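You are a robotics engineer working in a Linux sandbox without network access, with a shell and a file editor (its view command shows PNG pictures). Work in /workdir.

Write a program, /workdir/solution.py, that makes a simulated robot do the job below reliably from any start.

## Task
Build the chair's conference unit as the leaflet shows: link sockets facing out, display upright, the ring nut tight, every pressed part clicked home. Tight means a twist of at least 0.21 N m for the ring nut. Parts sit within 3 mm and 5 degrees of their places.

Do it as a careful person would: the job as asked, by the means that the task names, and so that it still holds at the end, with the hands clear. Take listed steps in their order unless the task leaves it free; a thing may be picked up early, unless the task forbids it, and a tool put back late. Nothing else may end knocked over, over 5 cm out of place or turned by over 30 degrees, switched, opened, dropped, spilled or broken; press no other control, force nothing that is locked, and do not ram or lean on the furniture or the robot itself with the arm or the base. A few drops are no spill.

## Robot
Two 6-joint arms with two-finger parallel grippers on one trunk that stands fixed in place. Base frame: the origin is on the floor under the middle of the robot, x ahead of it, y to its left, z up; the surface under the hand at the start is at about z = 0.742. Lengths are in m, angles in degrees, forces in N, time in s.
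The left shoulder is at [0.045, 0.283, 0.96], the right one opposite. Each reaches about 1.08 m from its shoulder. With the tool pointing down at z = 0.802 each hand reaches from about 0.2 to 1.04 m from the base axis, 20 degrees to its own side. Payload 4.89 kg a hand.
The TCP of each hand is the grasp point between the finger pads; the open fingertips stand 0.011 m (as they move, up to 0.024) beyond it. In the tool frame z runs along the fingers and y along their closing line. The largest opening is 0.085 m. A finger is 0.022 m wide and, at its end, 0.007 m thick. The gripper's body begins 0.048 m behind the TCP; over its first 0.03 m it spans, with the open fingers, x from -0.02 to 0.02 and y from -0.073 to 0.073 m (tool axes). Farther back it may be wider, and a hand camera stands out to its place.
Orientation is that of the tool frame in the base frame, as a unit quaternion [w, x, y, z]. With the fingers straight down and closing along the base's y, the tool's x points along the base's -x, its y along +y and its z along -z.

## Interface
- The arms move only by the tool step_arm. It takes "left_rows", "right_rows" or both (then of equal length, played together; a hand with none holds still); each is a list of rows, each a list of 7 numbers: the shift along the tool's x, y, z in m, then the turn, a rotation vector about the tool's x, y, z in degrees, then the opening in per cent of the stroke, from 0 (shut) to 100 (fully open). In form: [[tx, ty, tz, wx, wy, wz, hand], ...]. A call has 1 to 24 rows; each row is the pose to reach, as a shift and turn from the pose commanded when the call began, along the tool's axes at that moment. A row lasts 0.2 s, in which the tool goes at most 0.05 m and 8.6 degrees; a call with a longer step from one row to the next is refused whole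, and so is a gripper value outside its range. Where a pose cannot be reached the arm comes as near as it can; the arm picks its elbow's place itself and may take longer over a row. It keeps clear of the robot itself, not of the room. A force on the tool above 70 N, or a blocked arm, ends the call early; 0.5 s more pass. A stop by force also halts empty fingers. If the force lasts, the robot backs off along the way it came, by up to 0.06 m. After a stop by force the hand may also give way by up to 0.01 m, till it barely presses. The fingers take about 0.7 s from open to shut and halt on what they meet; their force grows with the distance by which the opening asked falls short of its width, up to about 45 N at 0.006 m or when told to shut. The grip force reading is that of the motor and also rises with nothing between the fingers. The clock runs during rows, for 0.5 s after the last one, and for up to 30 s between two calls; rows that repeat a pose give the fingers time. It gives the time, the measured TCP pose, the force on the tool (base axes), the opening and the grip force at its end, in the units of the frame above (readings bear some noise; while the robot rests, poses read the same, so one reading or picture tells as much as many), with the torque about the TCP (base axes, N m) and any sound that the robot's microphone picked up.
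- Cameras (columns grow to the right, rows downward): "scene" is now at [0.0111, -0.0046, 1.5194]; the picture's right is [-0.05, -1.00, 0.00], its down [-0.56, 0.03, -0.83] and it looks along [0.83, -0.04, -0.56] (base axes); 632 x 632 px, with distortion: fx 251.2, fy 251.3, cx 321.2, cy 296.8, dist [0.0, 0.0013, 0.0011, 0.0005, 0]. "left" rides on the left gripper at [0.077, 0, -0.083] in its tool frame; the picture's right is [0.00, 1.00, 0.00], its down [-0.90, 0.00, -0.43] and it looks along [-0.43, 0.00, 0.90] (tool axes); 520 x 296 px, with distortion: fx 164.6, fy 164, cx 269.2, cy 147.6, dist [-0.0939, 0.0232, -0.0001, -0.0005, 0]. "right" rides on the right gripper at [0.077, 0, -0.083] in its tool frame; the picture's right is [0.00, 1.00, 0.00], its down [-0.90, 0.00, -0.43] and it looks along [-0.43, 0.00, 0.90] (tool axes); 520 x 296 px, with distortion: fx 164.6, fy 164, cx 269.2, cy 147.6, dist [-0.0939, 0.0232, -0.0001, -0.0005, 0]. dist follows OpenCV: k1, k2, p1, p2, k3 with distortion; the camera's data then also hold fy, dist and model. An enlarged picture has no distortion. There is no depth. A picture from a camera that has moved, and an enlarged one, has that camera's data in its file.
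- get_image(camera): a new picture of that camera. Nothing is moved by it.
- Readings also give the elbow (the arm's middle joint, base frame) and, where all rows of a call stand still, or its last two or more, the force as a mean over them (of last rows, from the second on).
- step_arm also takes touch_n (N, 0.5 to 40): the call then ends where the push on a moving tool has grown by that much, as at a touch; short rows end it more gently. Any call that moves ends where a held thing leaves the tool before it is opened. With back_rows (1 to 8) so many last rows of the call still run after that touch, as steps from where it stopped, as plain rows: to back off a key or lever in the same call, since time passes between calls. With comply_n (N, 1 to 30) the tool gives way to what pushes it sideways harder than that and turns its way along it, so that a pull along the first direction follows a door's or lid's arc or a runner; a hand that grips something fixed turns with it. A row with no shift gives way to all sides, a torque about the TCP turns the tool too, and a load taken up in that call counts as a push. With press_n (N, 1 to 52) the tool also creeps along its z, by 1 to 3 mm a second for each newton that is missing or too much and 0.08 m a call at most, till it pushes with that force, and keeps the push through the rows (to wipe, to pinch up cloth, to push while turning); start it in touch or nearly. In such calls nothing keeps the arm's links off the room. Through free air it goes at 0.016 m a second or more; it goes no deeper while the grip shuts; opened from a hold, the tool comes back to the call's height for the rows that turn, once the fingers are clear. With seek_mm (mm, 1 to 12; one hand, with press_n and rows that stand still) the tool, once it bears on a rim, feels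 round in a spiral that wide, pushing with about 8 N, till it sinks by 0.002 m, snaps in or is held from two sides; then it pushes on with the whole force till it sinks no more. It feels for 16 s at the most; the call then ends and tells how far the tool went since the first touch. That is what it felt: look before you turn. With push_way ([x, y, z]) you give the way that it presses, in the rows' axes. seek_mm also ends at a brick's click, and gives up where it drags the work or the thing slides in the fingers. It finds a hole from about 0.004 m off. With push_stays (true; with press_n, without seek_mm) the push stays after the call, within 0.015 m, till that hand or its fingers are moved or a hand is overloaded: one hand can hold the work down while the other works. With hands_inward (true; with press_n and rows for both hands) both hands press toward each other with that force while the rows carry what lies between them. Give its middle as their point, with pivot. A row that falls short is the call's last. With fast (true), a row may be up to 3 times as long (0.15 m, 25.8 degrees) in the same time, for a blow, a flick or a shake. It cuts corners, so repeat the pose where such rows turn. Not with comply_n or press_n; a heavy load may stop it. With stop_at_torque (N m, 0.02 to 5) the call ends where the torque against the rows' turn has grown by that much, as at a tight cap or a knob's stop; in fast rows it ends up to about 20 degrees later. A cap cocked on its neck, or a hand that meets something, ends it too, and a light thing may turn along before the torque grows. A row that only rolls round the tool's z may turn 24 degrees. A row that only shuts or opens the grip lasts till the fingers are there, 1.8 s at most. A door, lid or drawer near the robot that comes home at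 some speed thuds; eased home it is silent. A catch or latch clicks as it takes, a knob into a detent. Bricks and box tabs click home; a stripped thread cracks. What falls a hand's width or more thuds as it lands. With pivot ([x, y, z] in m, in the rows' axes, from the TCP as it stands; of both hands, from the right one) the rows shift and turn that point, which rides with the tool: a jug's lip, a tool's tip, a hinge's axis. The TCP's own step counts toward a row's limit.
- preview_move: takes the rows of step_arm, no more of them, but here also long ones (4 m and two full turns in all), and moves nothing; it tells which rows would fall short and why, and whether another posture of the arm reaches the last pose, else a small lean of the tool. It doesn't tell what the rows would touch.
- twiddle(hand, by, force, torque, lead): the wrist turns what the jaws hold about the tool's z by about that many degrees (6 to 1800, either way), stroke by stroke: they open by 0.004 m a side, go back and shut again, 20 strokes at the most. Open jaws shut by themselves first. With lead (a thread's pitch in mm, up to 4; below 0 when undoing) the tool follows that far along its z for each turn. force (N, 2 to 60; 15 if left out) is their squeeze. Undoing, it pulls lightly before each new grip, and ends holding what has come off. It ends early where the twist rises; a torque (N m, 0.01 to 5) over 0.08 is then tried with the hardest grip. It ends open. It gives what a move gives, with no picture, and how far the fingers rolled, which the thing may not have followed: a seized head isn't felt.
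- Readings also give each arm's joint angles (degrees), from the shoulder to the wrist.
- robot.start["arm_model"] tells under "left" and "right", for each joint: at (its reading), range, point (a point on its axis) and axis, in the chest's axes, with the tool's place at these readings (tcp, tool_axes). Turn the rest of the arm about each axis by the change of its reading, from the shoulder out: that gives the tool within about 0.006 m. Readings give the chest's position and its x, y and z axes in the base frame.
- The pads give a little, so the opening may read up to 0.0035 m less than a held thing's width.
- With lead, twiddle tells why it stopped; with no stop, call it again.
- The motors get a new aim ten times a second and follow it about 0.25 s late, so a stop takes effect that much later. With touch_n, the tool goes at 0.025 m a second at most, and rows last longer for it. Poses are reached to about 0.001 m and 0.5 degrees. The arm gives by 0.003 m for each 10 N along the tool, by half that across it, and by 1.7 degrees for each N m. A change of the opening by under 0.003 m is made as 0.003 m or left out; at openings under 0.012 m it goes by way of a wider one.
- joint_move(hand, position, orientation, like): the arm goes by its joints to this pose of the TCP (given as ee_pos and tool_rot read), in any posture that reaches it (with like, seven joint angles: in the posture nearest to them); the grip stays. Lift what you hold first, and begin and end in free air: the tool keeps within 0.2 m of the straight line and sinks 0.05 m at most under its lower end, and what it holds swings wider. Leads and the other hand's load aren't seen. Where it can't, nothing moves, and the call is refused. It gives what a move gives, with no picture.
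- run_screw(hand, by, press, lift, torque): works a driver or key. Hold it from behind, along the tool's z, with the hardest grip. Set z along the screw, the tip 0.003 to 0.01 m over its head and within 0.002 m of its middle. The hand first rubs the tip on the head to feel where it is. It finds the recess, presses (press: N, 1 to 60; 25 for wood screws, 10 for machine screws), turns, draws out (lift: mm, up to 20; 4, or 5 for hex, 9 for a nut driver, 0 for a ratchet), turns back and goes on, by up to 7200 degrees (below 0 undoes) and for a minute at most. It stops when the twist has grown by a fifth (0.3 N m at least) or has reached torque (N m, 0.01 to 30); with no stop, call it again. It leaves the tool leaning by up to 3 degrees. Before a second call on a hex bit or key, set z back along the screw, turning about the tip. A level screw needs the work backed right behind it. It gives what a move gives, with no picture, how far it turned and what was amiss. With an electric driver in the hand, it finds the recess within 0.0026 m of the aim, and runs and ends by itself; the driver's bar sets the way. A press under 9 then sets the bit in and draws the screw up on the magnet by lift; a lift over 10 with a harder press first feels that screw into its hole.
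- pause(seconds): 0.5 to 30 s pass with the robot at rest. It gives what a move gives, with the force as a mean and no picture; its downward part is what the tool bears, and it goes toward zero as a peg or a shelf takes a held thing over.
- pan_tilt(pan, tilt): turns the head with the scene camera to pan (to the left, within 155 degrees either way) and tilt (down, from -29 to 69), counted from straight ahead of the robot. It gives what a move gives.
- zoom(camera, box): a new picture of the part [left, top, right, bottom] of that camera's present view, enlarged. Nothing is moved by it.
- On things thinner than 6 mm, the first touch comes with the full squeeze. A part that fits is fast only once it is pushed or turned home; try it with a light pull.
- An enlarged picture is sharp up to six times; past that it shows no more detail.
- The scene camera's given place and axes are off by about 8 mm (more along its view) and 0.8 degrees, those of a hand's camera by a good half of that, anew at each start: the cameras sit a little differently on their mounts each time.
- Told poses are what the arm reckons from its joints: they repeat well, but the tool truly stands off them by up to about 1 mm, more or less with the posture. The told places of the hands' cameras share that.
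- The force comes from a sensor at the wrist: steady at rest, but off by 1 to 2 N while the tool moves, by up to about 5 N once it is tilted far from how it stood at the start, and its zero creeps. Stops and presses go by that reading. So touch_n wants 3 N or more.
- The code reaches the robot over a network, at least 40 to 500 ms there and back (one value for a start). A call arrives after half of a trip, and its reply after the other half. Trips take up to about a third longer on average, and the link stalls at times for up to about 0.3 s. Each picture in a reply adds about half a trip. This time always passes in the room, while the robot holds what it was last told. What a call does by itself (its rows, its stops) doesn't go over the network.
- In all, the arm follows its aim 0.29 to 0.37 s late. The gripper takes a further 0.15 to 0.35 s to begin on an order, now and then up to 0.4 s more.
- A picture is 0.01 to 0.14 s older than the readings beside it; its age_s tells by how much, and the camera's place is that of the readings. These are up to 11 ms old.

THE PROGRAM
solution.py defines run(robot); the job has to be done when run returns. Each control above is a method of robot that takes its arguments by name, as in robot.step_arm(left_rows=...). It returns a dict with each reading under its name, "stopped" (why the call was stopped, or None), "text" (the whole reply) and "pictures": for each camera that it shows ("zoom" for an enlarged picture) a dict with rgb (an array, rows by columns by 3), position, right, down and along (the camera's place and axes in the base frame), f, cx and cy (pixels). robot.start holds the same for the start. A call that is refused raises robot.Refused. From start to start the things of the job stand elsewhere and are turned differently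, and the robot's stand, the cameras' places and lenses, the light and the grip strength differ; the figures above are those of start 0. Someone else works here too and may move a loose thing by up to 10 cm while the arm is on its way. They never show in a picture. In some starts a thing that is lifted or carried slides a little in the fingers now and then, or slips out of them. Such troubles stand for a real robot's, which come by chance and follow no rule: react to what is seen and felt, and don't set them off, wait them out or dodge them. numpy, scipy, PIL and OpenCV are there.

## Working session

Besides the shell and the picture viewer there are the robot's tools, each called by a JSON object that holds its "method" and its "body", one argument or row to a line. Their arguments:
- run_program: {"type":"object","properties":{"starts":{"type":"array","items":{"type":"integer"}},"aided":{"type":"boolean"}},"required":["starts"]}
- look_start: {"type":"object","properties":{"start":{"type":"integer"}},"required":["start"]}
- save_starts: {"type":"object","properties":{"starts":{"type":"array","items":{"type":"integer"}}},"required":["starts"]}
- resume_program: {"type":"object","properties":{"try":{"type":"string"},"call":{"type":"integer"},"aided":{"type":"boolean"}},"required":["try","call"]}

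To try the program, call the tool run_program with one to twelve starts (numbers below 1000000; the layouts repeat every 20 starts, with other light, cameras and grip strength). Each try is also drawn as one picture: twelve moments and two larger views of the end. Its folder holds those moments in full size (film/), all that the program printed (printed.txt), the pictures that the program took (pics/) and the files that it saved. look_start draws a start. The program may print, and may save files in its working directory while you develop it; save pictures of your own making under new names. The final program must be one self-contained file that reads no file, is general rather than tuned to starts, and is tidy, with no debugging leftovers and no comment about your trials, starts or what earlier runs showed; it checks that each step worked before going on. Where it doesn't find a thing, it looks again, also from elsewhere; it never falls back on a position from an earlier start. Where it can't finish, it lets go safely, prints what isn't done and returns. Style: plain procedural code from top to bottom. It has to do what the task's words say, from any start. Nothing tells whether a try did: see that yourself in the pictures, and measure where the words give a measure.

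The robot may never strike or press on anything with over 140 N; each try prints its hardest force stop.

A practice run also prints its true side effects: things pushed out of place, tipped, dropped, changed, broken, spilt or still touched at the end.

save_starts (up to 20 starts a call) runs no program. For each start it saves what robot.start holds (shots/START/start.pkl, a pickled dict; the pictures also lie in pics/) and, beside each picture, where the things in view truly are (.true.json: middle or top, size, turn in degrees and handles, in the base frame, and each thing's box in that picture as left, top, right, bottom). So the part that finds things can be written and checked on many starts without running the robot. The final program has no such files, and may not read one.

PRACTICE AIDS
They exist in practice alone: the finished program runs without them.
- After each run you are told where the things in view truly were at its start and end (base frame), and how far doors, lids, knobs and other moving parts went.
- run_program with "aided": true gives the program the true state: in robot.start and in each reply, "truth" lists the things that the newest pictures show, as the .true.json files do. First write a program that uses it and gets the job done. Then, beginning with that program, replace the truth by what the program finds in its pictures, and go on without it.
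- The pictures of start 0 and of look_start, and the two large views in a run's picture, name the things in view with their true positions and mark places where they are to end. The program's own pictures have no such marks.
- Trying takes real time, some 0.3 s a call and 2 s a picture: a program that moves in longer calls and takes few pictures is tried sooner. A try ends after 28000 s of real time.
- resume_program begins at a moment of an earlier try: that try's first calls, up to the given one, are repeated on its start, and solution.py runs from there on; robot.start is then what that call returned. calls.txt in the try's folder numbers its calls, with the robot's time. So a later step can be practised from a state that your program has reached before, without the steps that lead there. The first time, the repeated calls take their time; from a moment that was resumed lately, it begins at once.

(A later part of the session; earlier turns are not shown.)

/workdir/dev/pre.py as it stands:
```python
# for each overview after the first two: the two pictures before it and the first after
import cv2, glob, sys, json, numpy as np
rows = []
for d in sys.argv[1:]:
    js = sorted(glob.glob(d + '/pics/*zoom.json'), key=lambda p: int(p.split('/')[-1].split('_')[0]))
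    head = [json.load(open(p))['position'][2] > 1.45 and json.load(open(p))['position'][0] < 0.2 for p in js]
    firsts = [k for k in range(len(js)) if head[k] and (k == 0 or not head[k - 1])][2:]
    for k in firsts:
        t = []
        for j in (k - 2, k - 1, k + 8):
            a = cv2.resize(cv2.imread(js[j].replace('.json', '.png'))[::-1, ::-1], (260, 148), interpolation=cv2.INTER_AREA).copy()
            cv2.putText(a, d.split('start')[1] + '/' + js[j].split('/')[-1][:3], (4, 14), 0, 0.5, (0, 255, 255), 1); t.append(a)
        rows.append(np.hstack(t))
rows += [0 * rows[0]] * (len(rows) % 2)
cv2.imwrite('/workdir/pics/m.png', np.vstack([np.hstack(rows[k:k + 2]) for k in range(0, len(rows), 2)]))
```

{"method": "run_program", "body": {
  "starts": [609,610,611,612,613,614,615,616,617,619]
}}

```text
start 609: the program ran to its end; ended at 886 s after 542 calls; force stops 0; side effects: none; picture: runs/037_start609/film.png
truly, at the start (base frame, m): unit shell middle [0.889, 0.032, 0.768], turned -112.0 degrees; steel ballast middle [0.954, -0.141, 0.753], turned -69.0 degrees; main board middle [0.804, 0.235, 0.751], turned -109.0 degrees; link socket block middle [0.938, -0.244, 0.752], turned -87.0 degrees; link socket block middle [0.947, -0.321, 0.752], turned -88.0 degrees; loudspeaker driver middle [1.005, -0.255, 0.757], turned -122.0 degrees; top cover middle [0.973, 0.324, 0.753], turned -106.0 degrees; display module middle [0.796, 0.391, 0.749], turned -118.0 degrees; ring nut middle [0.825, -0.13, 0.747], turned -76.0 degrees; speaker grille middle [0.822, -0.228, 0.749], turned -92.0 degrees; green vote key middle [0.89, -0.165, 0.748], turned -124.0 degrees; yellow vote key middle [0.658, -0.201, 0.748], turned -90.0 degrees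; orange vote key middle [0.77, -0.123, 0.748], turned -127.0 degrees; blue priority key middle [0.627, -0.26, 0.748], turned -88.0 degrees; red talk key middle [0.722, -0.361, 0.748], turned -121.0 degrees; volume knob middle [0.702, -0.219, 0.75], turned -128.0 degrees
truly, at the end (base frame, m): unit shell middle [0.888, 0.032, 0.768], turned -112.0 degrees; main board middle [0.872, -0.005, 0.764], turned -113.0 degrees; link socket block middle [0.953, 0.011, 0.758], turned -114.0 degrees; link socket block middle [0.938, -0.023, 0.758], turned -112.0 degrees; loudspeaker driver middle [0.94, 0.072, 0.763], turned -99.0 degrees; top cover middle [0.903, 0.026, 0.782], turned -112.0 degrees; display module middle [0.892, -0.013, 0.774], turned -112.0 degrees; ring nut middle [0.916, -0.06, 0.789], turned -87.0 degrees; speaker grille middle [0.94, 0.074, 0.787], turned -70.0 degrees; green vote key middle [0.895, 0.116, 0.791], turned -102.0 degrees; yellow vote key middle [0.885, 0.09, 0.791], turned -22.0 degrees; orange vote key middle [0.874, 0.064, 0.791], turned -120.0 degrees; blue priority key middle [0.86, 0.029, 0.791], turned -112.0 degrees; red talk key middle [0.841, -0.017, 0.791], turned -112.0 degrees; volume knob middle [0.948, 0.016, 0.792], turned -105.0 degrees; short gooseneck middle [0.916, -0.06, 0.914], turned -172.0 degrees
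The conference unit is built.

start 610: the program ran to its end; ended at 982 s after 558 calls; force stops 0; side effects: none; picture: runs/037_start610/film.png
truly, at the start (base frame, m): unit shell middle [0.845, -0.029, 0.768], turned -106.0 degrees; steel ballast middle [0.954, -0.119, 0.753], turned -104.0 degrees; main board middle [0.828, 0.191, 0.751], turned -114.0 degrees; link socket block middle [0.866, -0.304, 0.752], turned -96.0 degrees; link socket block middle [0.962, -0.295, 0.752], turned -103.0 degrees; loudspeaker driver middle [0.943, -0.478, 0.757], turned -126.0 degrees; top cover middle [1.014, 0.186, 0.753], turned -106.0 degrees; display module middle [0.92, 0.311, 0.749], turned -109.0 degrees; ring nut middle [0.871, -0.203, 0.747], turned -139.0 degrees; speaker grille middle [0.806, -0.305, 0.749], turned -98.0 degrees; green vote key middle [0.729, -0.214, 0.748], turned -106.0 degrees; yellow vote key middle [0.825, -0.248, 0.748], turned -105.0 degrees; orange vote key middle [0.864, -0.25, 0.748], turned -68.0 degrees; blue priority key middle [0.646, -0.333, 0.748], turned -77.0 degrees; red talk key middle [0.672, -0.273, 0.748], turned -95.0 degrees; volume knob middle [0.791, -0.367, 0.75], turned -139.0 degrees
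truly, at the end (base frame, m): unit shell middle [0.844, -0.029, 0.768], turned -106.0 degrees; steel ballast middle [0.837, 0.025, 0.759], turned -106.0 degrees; main board middle [0.832, -0.067, 0.764], turned -106.0 degrees; link socket block middle [0.9, -0.078, 0.758], turned -106.0 degrees; loudspeaker driver middle [0.891, 0.017, 0.763], turned -82.0 degrees; top cover middle [0.86, -0.034, 0.782], turned -106.0 degrees; display module middle [0.852, -0.073, 0.774], turned -106.0 degrees; ring nut middle [0.881, -0.117, 0.789], turned -132.0 degrees; speaker grille middle [0.891, 0.017, 0.787], turned -70.0 degrees; green vote key middle [0.842, 0.054, 0.791], turned -61.0 degrees; yellow vote key middle [0.835, 0.027, 0.791], turned -61.0 degrees; orange vote key middle [0.827, 0.001, 0.79], turned -39.0 degrees; blue priority key middle [0.816, -0.036, 0.79], turned -106.0 degrees; red talk key middle [0.803, -0.084, 0.791], turned -106.0 degrees; volume knob middle [0.906, -0.039, 0.792], turned -125.0 degrees; short gooseneck middle [0.881, -0.117, 0.914], turned -166.0 degrees
Setback: the left arm was stopped: stopped in row 8 (left hand): the force on the tool changed by as much as was asked.
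The conference unit is built.

start 611: the program ran to its end; ended at 880 s after 547 calls; force stops 0; side effects: none; picture: runs/037_start611/film.png
truly, at the start (base frame, m): unit shell middle [0.857, 0.104, 0.768], turned -87.0 degrees; steel ballast middle [0.972, -0.098, 0.753], turned -65.0 degrees; main board middle [0.739, 0.313, 0.751], turned -97.0 degrees; link socket block middle [1.008, -0.2, 0.752], turned -47.0 degrees; link socket block middle [0.9, -0.28, 0.752], turned -103.0 degrees; loudspeaker driver middle [0.999, -0.317, 0.757], turned -71.0 degrees; top cover middle [0.972, 0.336, 0.753], turned -92.0 degrees; display module middle [0.852, 0.381, 0.749], turned -113.0 degrees; ring nut middle [0.842, -0.052, 0.747], turned -99.0 degrees; speaker grille middle [0.869, -0.127, 0.749], turned -105.0 degrees; green vote key middle [0.759, -0.128, 0.748], turned -98.0 degrees; yellow vote key middle [0.773, -0.227, 0.748], turned -96.0 degrees; orange vote key middle [0.77, -0.032, 0.748], turned -74.0 degrees; blue priority key middle [0.691, -0.165, 0.748], turned -110.0 degrees; red talk key middle [0.688, -0.316, 0.748], turned -95.0 degrees; volume knob middle [0.723, -0.224, 0.75], turned -82.0 degrees
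truly, at the end (base frame, m): unit shell middle [0.856, 0.105, 0.768], turned -87.0 degrees; main board middle [0.859, 0.064, 0.764], turned -87.0 degrees; link socket block middle [0.925, 0.077, 0.758], turned -87.0 degrees; link socket block middle [0.923, 0.115, 0.758], turned -87.0 degrees; loudspeaker driver middle [0.885, 0.164, 0.763], turned -37.0 degrees; top cover middle [0.872, 0.106, 0.782], turned -87.0 degrees; display module middle [0.88, 0.066, 0.774], turned -86.0 degrees; ring nut middle [0.921, 0.034, 0.789], turned -70.0 degrees; speaker grille middle [0.885, 0.165, 0.787], turned -78.0 degrees; green vote key middle [0.826, 0.183, 0.791], turned -124.0 degrees; yellow vote key middle [0.828, 0.155, 0.79], turned -47.0 degrees; orange vote key middle [0.83, 0.127, 0.79], turned -56.0 degrees; blue priority key middle [0.832, 0.089, 0.791], turned -86.0 degrees; red talk key middle [0.835, 0.039, 0.791], turned -86.0 degrees; volume knob middle [0.918, 0.117, 0.792], turned -48.0 degrees; short gooseneck middle [0.921, 0.034, 0.914], turned 168.0 degrees
The conference unit is built.

start 612: the program ran to its end; ended at 1305 s after 658 calls; force stops 0; side effects: none; picture: runs/037_start612/film.png
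truly, at the start (base frame, m): unit shell middle [0.905, 0.116, 0.768], turned -107.0 degrees; steel ballast middle [0.982, -0.088, 0.753], turned -126.0 degrees; main board middle [0.742, 0.257, 0.751], turned -88.0 degrees; link socket block middle [1.003, -0.158, 0.752], turned -94.0 degrees; link socket block middle [0.94, -0.229, 0.752], turned -116.0 degrees; loudspeaker driver middle [0.927, -0.288, 0.757], turned -113.0 degrees; top cover middle [0.961, 0.393, 0.753], turned -84.0 degrees; display module middle [0.758, 0.452, 0.749], turned -73.0 degrees; ring nut middle [0.917, -0.055, 0.747], turned -102.0 degrees; speaker grille middle [0.875, -0.157, 0.749], turned -89.0 degrees; green vote key middle [0.857, -0.091, 0.748], turned -106.0 degrees; yellow vote key middle [0.768, -0.098, 0.748], turned -105.0 degrees; orange vote key middle [0.842, -0.056, 0.748], turned -97.0 degrees; blue priority key middle [0.798, -0.273, 0.748], turned -83.0 degrees; red talk key middle [0.751, -0.285, 0.748], turned -84.0 degrees; volume knob middle [0.823, -0.229, 0.75], turned -78.0 degrees
truly, at the end (base frame, m): unit shell middle [0.905, 0.116, 0.768], turned -107.0 degrees; steel ballast middle [0.899, 0.171, 0.759], turned -107.0 degrees; main board middle [0.894, 0.078, 0.764], turned -107.0 degrees; link socket block middle [0.961, 0.066, 0.758], turned -106.0 degrees; link socket block middle [0.972, 0.102, 0.758], turned -108.0 degrees; loudspeaker driver middle [0.953, 0.162, 0.763], turned -69.0 degrees; top cover middle [0.921, 0.112, 0.782], turned -106.0 degrees; display module middle [0.914, 0.072, 0.774], turned -106.0 degrees; ring nut middle [0.942, 0.028, 0.789], turned -110.0 degrees; speaker grille middle [0.953, 0.163, 0.787], turned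 -75.0 degrees; green vote key middle [0.904, 0.2, 0.79], turned -33.0 degrees; yellow vote key middle [0.896, 0.173, 0.79], turned -32.0 degrees; orange vote key middle [0.888, 0.146, 0.791], turned -84.0 degrees; blue priority key middle [0.878, 0.11, 0.791], turned -107.0 degrees; red talk key middle [0.863, 0.062, 0.791], turned -106.0 degrees; volume knob middle [0.967, 0.106, 0.792], turned -49.0 degrees
The conference unit is built.

start 613: the program ran to its end; ended at 1220 s after 592 calls; force stops 0; side effects: none; picture: runs/037_start613/film.png
truly, at the start (base frame, m): unit shell middle [0.877, 0.046, 0.768], turned -93.0 degrees; steel ballast middle [0.93, -0.146, 0.753], turned -70.0 degrees; main board middle [0.789, 0.247, 0.751], turned -109.0 degrees; link socket block middle [1.011, -0.172, 0.752], turned -102.0 degrees; link socket block middle [0.982, -0.245, 0.752], turned -76.0 degrees; loudspeaker driver middle [0.969, -0.373, 0.757], turned -83.0 degrees; top cover middle [0.965, 0.296, 0.753], turned -112.0 degrees; display module middle [0.775, 0.388, 0.749], turned -115.0 degrees; ring nut middle [0.836, -0.164, 0.747], turned -99.0 degrees; speaker grille middle [0.84, -0.244, 0.749], turned -105.0 degrees; green vote key middle [0.835, -0.12, 0.748], turned -63.0 degrees; yellow vote key middle [0.638, -0.138, 0.748], turned -87.0 degrees; orange vote key middle [0.776, -0.084, 0.748], turned -70.0 degrees; blue priority key middle [0.676, -0.196, 0.748], turned -70.0 degrees; red talk key middle [0.651, -0.304, 0.748], turned -70.0 degrees; volume knob middle [0.871, -0.329, 0.75], turned -90.0 degrees
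truly, at the end (base frame, m): unit shell middle [0.876, 0.046, 0.768], turned -94.0 degrees; steel ballast middle [0.858, 0.098, 0.759], turned -94.0 degrees; main board middle [0.873, 0.006, 0.764], turned -94.0 degrees; link socket block middle [0.944, 0.048, 0.758], turned -95.0 degrees; link socket block middle [0.942, 0.01, 0.758], turned -94.0 degrees; loudspeaker driver middle [0.913, 0.101, 0.763], turned -57.0 degrees; top cover middle [0.893, 0.045, 0.782], turned -94.0 degrees; display module middle [0.894, 0.004, 0.774], turned -94.0 degrees; ring nut middle [0.932, -0.032, 0.789], turned -95.0 degrees; speaker grille middle [0.913, 0.102, 0.787], turned -78.0 degrees; green vote key middle [0.857, 0.128, 0.79], turned -37.0 degrees; yellow vote key middle [0.855, 0.1, 0.79], turned -60.0 degrees; orange vote key middle [0.854, 0.072, 0.791], turned -59.0 degrees; blue priority key middle [0.851, 0.034, 0.791], turned -94.0 degrees; red talk key middle [0.848, -0.016, 0.791], turned -93.0 degrees; volume knob middle [0.939, 0.05, 0.792], turned -64.0 degrees
Setback: the left arm was stopped: stopped in row 8 (left hand): the force on the tool changed by as much as was asked.
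The conference unit is built.

start 614: the program ran to its end; ended at 1109 s after 616 calls; force stops 0; side effects: none; picture: runs/037_start614/film.png
truly, at the start (base frame, m): unit shell middle [0.874, -0.027, 0.768], turned -104.0 degrees; steel ballast middle [0.924, -0.277, 0.753], turned -68.0 degrees; main board middle [0.755, 0.105, 0.751], turned -110.0 degrees; link socket block middle [0.93, -0.351, 0.752], turned -97.0 degrees; link socket block middle [0.833, -0.435, 0.752], turned -108.0 degrees; loudspeaker driver middle [0.973, -0.451, 0.757], turned -77.0 degrees; top cover middle [1.015, 0.212, 0.753], turned -94.0 degrees; display module middle [0.814, 0.267, 0.749], turned -119.0 degrees; ring nut middle [0.832, -0.239, 0.747], turned -141.0 degrees; speaker grille middle [0.832, -0.318, 0.749], turned -118.0 degrees; green vote key middle [0.882, -0.185, 0.748], turned -94.0 degrees; yellow vote key middle [0.71, -0.302, 0.748], turned -79.0 degrees; orange vote key middle [0.788, -0.19, 0.748], turned -82.0 degrees; blue priority key middle [0.633, -0.276, 0.748], turned -106.0 degrees; red talk key middle [0.719, -0.475, 0.748], turned -101.0 degrees; volume knob middle [0.758, -0.368, 0.75], turned -112.0 degrees
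truly, at the end (base frame, m): unit shell middle [0.874, -0.027, 0.768], turned -104.0 degrees; steel ballast middle [0.866, 0.027, 0.759], turned -104.0 degrees; main board middle [0.864, -0.066, 0.764], turned -104.0 degrees; link socket block middle [0.932, -0.075, 0.758], turned -105.0 degrees; link socket block middle [0.941, -0.038, 0.758], turned -105.0 degrees; loudspeaker driver middle [0.919, 0.022, 0.763], turned -29.0 degrees; top cover middle [0.89, -0.031, 0.782], turned -104.0 degrees; display module middle [0.885, -0.071, 0.774], turned -104.0 degrees; ring nut middle [0.914, -0.114, 0.789], turned -133.0 degrees; speaker grille middle [0.92, 0.022, 0.787], turned -87.0 degrees; green vote key middle [0.87, 0.057, 0.791], turned -47.0 degrees; yellow vote key middle [0.863, 0.03, 0.79], turned -34.0 degrees; orange vote key middle [0.856, 0.003, 0.79], turned -52.0 degrees; blue priority key middle [0.847, -0.034, 0.79], turned -104.0 degrees; red talk key middle [0.835, -0.083, 0.791], turned -104.0 degrees; volume knob middle [0.937, -0.034, 0.792], turned -97.0 degrees
Setback: the socket 1 has slid in the fingers.
Setback: the right arm was stopped: stopped in row 3 (right hand): the held thing left the tool.
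The conference unit is built.

start 615: the program ran to its end; ended at 916 s after 543 calls; force stops 0; side effects: none; picture: runs/037_start615/film.png
truly, at the start (base frame, m): unit shell middle [0.865, 0.156, 0.768], turned -91.0 degrees; steel ballast middle [0.939, -0.022, 0.753], turned -48.0 degrees; main board middle [0.662, 0.309, 0.751], turned -82.0 degrees; link socket block middle [0.88, -0.023, 0.752], turned -57.0 degrees; link socket block middle [0.964, -0.08, 0.752], turned -113.0 degrees; loudspeaker driver middle [1.015, -0.187, 0.757], turned -113.0 degrees; top cover middle [0.911, 0.457, 0.753], turned -63.0 degrees; display module middle [0.685, 0.472, 0.749], turned -54.0 degrees; ring nut middle [0.823, -0.001, 0.747], turned -95.0 degrees; speaker grille middle [0.875, -0.093, 0.749], turned -90.0 degrees; green vote key middle [0.817, -0.075, 0.748], turned -66.0 degrees; yellow vote key middle [0.806, -0.141, 0.748], turned -69.0 degrees; orange vote key middle [0.779, 0.014, 0.748], turned -77.0 degrees; blue priority key middle [0.73, -0.156, 0.748], turned -110.0 degrees; red talk key middle [0.67, -0.154, 0.748], turned -96.0 degrees; volume knob middle [0.732, -0.106, 0.75], turned -76.0 degrees
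truly, at the end (base frame, m): unit shell middle [0.865, 0.156, 0.768], turned -92.0 degrees; steel ballast middle [0.844, 0.207, 0.759], turned -92.0 degrees; main board middle [0.864, 0.116, 0.764], turned -92.0 degrees; link socket block middle [0.932, 0.122, 0.758], turned -91.0 degrees; link socket block middle [0.933, 0.16, 0.758], turned -93.0 degrees; loudspeaker driver middle [0.899, 0.213, 0.763], turned -116.0 degrees; top cover middle [0.881, 0.155, 0.782], turned -91.0 degrees; display module middle [0.885, 0.115, 0.774], turned -92.0 degrees; ring nut middle [0.923, 0.08, 0.789], turned -119.0 degrees; speaker grille middle [0.899, 0.213, 0.787], turned -61.0 degrees; green vote key middle [0.842, 0.236, 0.791], turned -97.0 degrees; yellow vote key middle [0.841, 0.208, 0.791], turned -100.0 degrees; orange vote key middle [0.841, 0.18, 0.79], turned -63.0 degrees; blue priority key middle [0.84, 0.142, 0.79], turned -91.0 degrees; red talk key middle [0.839, 0.092, 0.79], turned -91.0 degrees; volume knob middle [0.927, 0.162, 0.792], turned -47.0 degrees
The conference unit is built.

start 616: the program ran to its end; ended at 969 s after 575 calls; force stops 0; side effects: none; picture: runs/037_start616/film.png
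truly, at the start (base frame, m): unit shell middle [0.877, -0.016, 0.768], turned -134.0 degrees; steel ballast middle [0.938, -0.233, 0.753], turned -97.0 degrees; main board middle [0.81, 0.207, 0.751], turned -104.0 degrees; link socket block middle [1.015, -0.256, 0.752], turned -110.0 degrees; link socket block middle [0.881, -0.284, 0.752], turned -116.0 degrees; loudspeaker driver middle [0.958, -0.4, 0.757], turned -119.0 degrees; top cover middle [0.988, 0.236, 0.753], turned -96.0 degrees; display module middle [0.804, 0.339, 0.749], turned -88.0 degrees; ring nut middle [0.839, -0.201, 0.747], turned -106.0 degrees; speaker grille middle [0.813, -0.276, 0.749], turned -126.0 degrees; green vote key middle [0.757, -0.228, 0.748], turned -128.0 degrees; yellow vote key middle [0.799, -0.333, 0.748], turned -100.0 degrees; orange vote key middle [0.759, -0.163, 0.748], turned -111.0 degrees; blue priority key middle [0.699, -0.248, 0.748], turned -126.0 degrees; red talk key middle [0.744, -0.426, 0.748], turned -112.0 degrees; volume knob middle [0.763, -0.369, 0.75], turned -106.0 degrees
truly, at the end (base frame, m): unit shell middle [0.877, -0.016, 0.768], turned -134.0 degrees; steel ballast middle [0.896, 0.036, 0.759], turned -134.0 degrees; main board middle [0.849, -0.045, 0.764], turned -133.0 degrees; link socket block middle [0.904, -0.086, 0.758], turned -134.0 degrees; link socket block middle [0.931, -0.058, 0.758], turned -136.0 degrees; loudspeaker driver middle [0.941, 0.003, 0.763], turned -88.0 degrees; top cover middle [0.889, -0.028, 0.782], turned -134.0 degrees; display module middle [0.865, -0.059, 0.774], turned -133.0 degrees; ring nut middle [0.87, -0.111, 0.789], turned -97.0 degrees; speaker grille middle [0.941, 0.003, 0.787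], turned -92.0 degrees; green vote key middle [0.915, 0.058, 0.791], turned -96.0 degrees; yellow vote key middle [0.895, 0.038, 0.79], turned -68.0 degrees; orange vote key middle [0.876, 0.018, 0.791], turned -109.0 degrees; blue priority key middle [0.85, -0.01, 0.79], turned -133.0 degrees; red talk key middle [0.815, -0.046, 0.791], turned -133.0 degrees; volume knob middle [0.928, -0.054, 0.792], turned -89.0 degrees
The conference unit is built.

start 617: the program ran to its end; ended at 962 s after 522 calls; force stops 0; side effects: none; picture: runs/037_start617/film.png
truly, at the start (base frame, m): unit shell middle [0.747, 0.385, 0.768], turned -79.0 degrees; steel ballast middle [0.898, 0.201, 0.753], turned -88.0 degrees; main board middle [0.64, 0.544, 0.751], turned -80.0 degrees; link socket block middle [1.007, 0.152, 0.752], turned -62.0 degrees; link socket block middle [0.93, 0.126, 0.752], turned -111.0 degrees; loudspeaker driver middle [0.974, -0.002, 0.757], turned -83.0 degrees; top cover middle [0.746, 0.672, 0.753], turned -70.0 degrees; display module middle [0.514, 0.651, 0.749], turned -80.0 degrees; ring nut middle [0.76, 0.245, 0.747], turned -51.0 degrees; speaker grille middle [0.831, 0.181, 0.749], turned -54.0 degrees; green vote key middle [0.658, 0.243, 0.748], turned -74.0 degrees; yellow vote key middle [0.699, 0.12, 0.748], turned -61.0 degrees; orange vote key middle [0.708, 0.196, 0.748], turned -80.0 degrees; blue priority key middle [0.816, 0.106, 0.748], turned -67.0 degrees; red talk key middle [0.723, -0.053, 0.748], turned -71.0 degrees; volume knob middle [0.887, 0.031, 0.75], turned -75.0 degrees
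truly, at the end (base frame, m): unit shell middle [0.747, 0.385, 0.768], turned -79.0 degrees; steel ballast middle [0.716, 0.431, 0.759], turned -79.0 degrees; main board middle [0.754, 0.346, 0.764], turned -79.0 degrees; link socket block middle [0.819, 0.367, 0.758], turned -78.0 degrees; top cover middle [0.763, 0.389, 0.782], turned -79.0 degrees; display module middle [0.775, 0.35, 0.774], turned -79.0 degrees; ring nut middle [0.82, 0.324, 0.789], turned -7.0 degrees; speaker grille middle [0.768, 0.449, 0.787], turned -24.0 degrees; green vote key middle [0.708, 0.46, 0.79], turned -3.0 degrees; yellow vote key middle [0.713, 0.432, 0.791], turned 25.0 degrees; orange vote key middle [0.718, 0.405, 0.791], turned -54.0 degrees; blue priority key middle [0.725, 0.367, 0.791], turned -79.0 degrees; red talk key middle [0.735, 0.318, 0.791], turned -79.0 degrees; volume knob middle [0.807, 0.405, 0.792], turned -49.0 degrees; short gooseneck middle [0.82, 0.324, 0.914], turned 176.0 degrees; foam windshield middle [0.82, 0.324, 1.037], turned -71.0 degrees
The conference unit is built.

start 619: the program ran to its end; ended at 1118 s after 569 calls; force stops 0; side effects: none; picture: runs/037_start619/film.png
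truly, at the start (base frame, m): unit shell middle [0.886, 0.012, 0.768], turned -88.0 degrees; steel ballast middle [0.907, -0.172, 0.753], turned -97.0 degrees; main board middle [0.742, 0.237, 0.751], turned -96.0 degrees; link socket block middle [0.909, -0.277, 0.752], turned -63.0 degrees; link socket block middle [0.973, -0.305, 0.752], turned -79.0 degrees; loudspeaker driver middle [0.959, -0.431, 0.757], turned -132.0 degrees; top cover middle [0.961, 0.245, 0.753], turned -107.0 degrees; display module middle [0.818, 0.378, 0.749], turned -125.0 degrees; ring nut middle [0.843, -0.14, 0.747], turned -100.0 degrees; speaker grille middle [0.824, -0.263, 0.749], turned -111.0 degrees; green vote key middle [0.723, -0.164, 0.748], turned -70.0 degrees; yellow vote key middle [0.763, -0.223, 0.748], turned -87.0 degrees; orange vote key middle [0.844, -0.197, 0.748], turned -123.0 degrees; blue priority key middle [0.699, -0.216, 0.748], turned -103.0 degrees; red talk key middle [0.685, -0.302, 0.748], turned -95.0 degrees; volume knob middle [0.799, -0.327, 0.75], turned -122.0 degrees
truly, at the end (base frame, m): unit shell middle [0.885, 0.012, 0.768], turned -88.0 degrees; main board middle [0.886, -0.028, 0.764], turned -87.0 degrees; link socket block middle [0.953, 0.021, 0.758], turned -89.0 degrees; link socket block middle [0.954, -0.017, 0.758], turned -88.0 degrees; loudspeaker driver middle [0.916, 0.071, 0.763], turned -86.0 degrees; top cover middle [0.902, 0.013, 0.782], turned -88.0 degrees; display module middle [0.907, -0.027, 0.774], turned -88.0 degrees; ring nut middle [0.948, -0.06, 0.789], turned -108.0 degrees; speaker grille middle [0.916, 0.072, 0.787], turned -79.0 degrees; green vote key middle [0.858, 0.092, 0.79], turned -39.0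 degrees; yellow vote key middle [0.859, 0.064, 0.791], turned -41.0 degrees; orange vote key middle [0.86, 0.036, 0.791], turned -106.0 degrees; blue priority key middle [0.861, -0.002, 0.791], turned -88.0 degrees; red talk key middle [0.863, -0.052, 0.79], turned -88.0 degrees; volume knob middle [0.947, 0.023, 0.792], turned -90.0 degrees; short gooseneck middle [0.948, -0.06, 0.914], turned -163.0 degrees
Setback: the left arm fell short.
The conference unit is built.
```

```bash
cd /workdir && cp solution.py old/final_037.py && python3 dev/pre.py runs/037_start{610,613,614,619} && cp pics/m.png pics/m2.png && python3 - <<'EOF'
import cv2, glob, numpy as np
t = []
for d in sorted(glob.glob('/workdir/runs/037_*')):
    b = cv2.imread(sorted(glob.glob(d + '/film/*'))[-1])[110:230, 240:390]
    b = cv2.resize(b, (312, 250), interpolation=cv2.INTER_CUBIC); cv2.putText(b, d[-3:], (4, 16), 0, 0.6, (0, 0, 255), 2); t.append(b)
cv2.imwrite('/workdir/pics/m.png', np.vstack([np.hstack(t[:5]), np.hstack(t[5:]), cv2.imread('/workdir/pics/m2.png')]))
EOF
```

```text
(no output)
```

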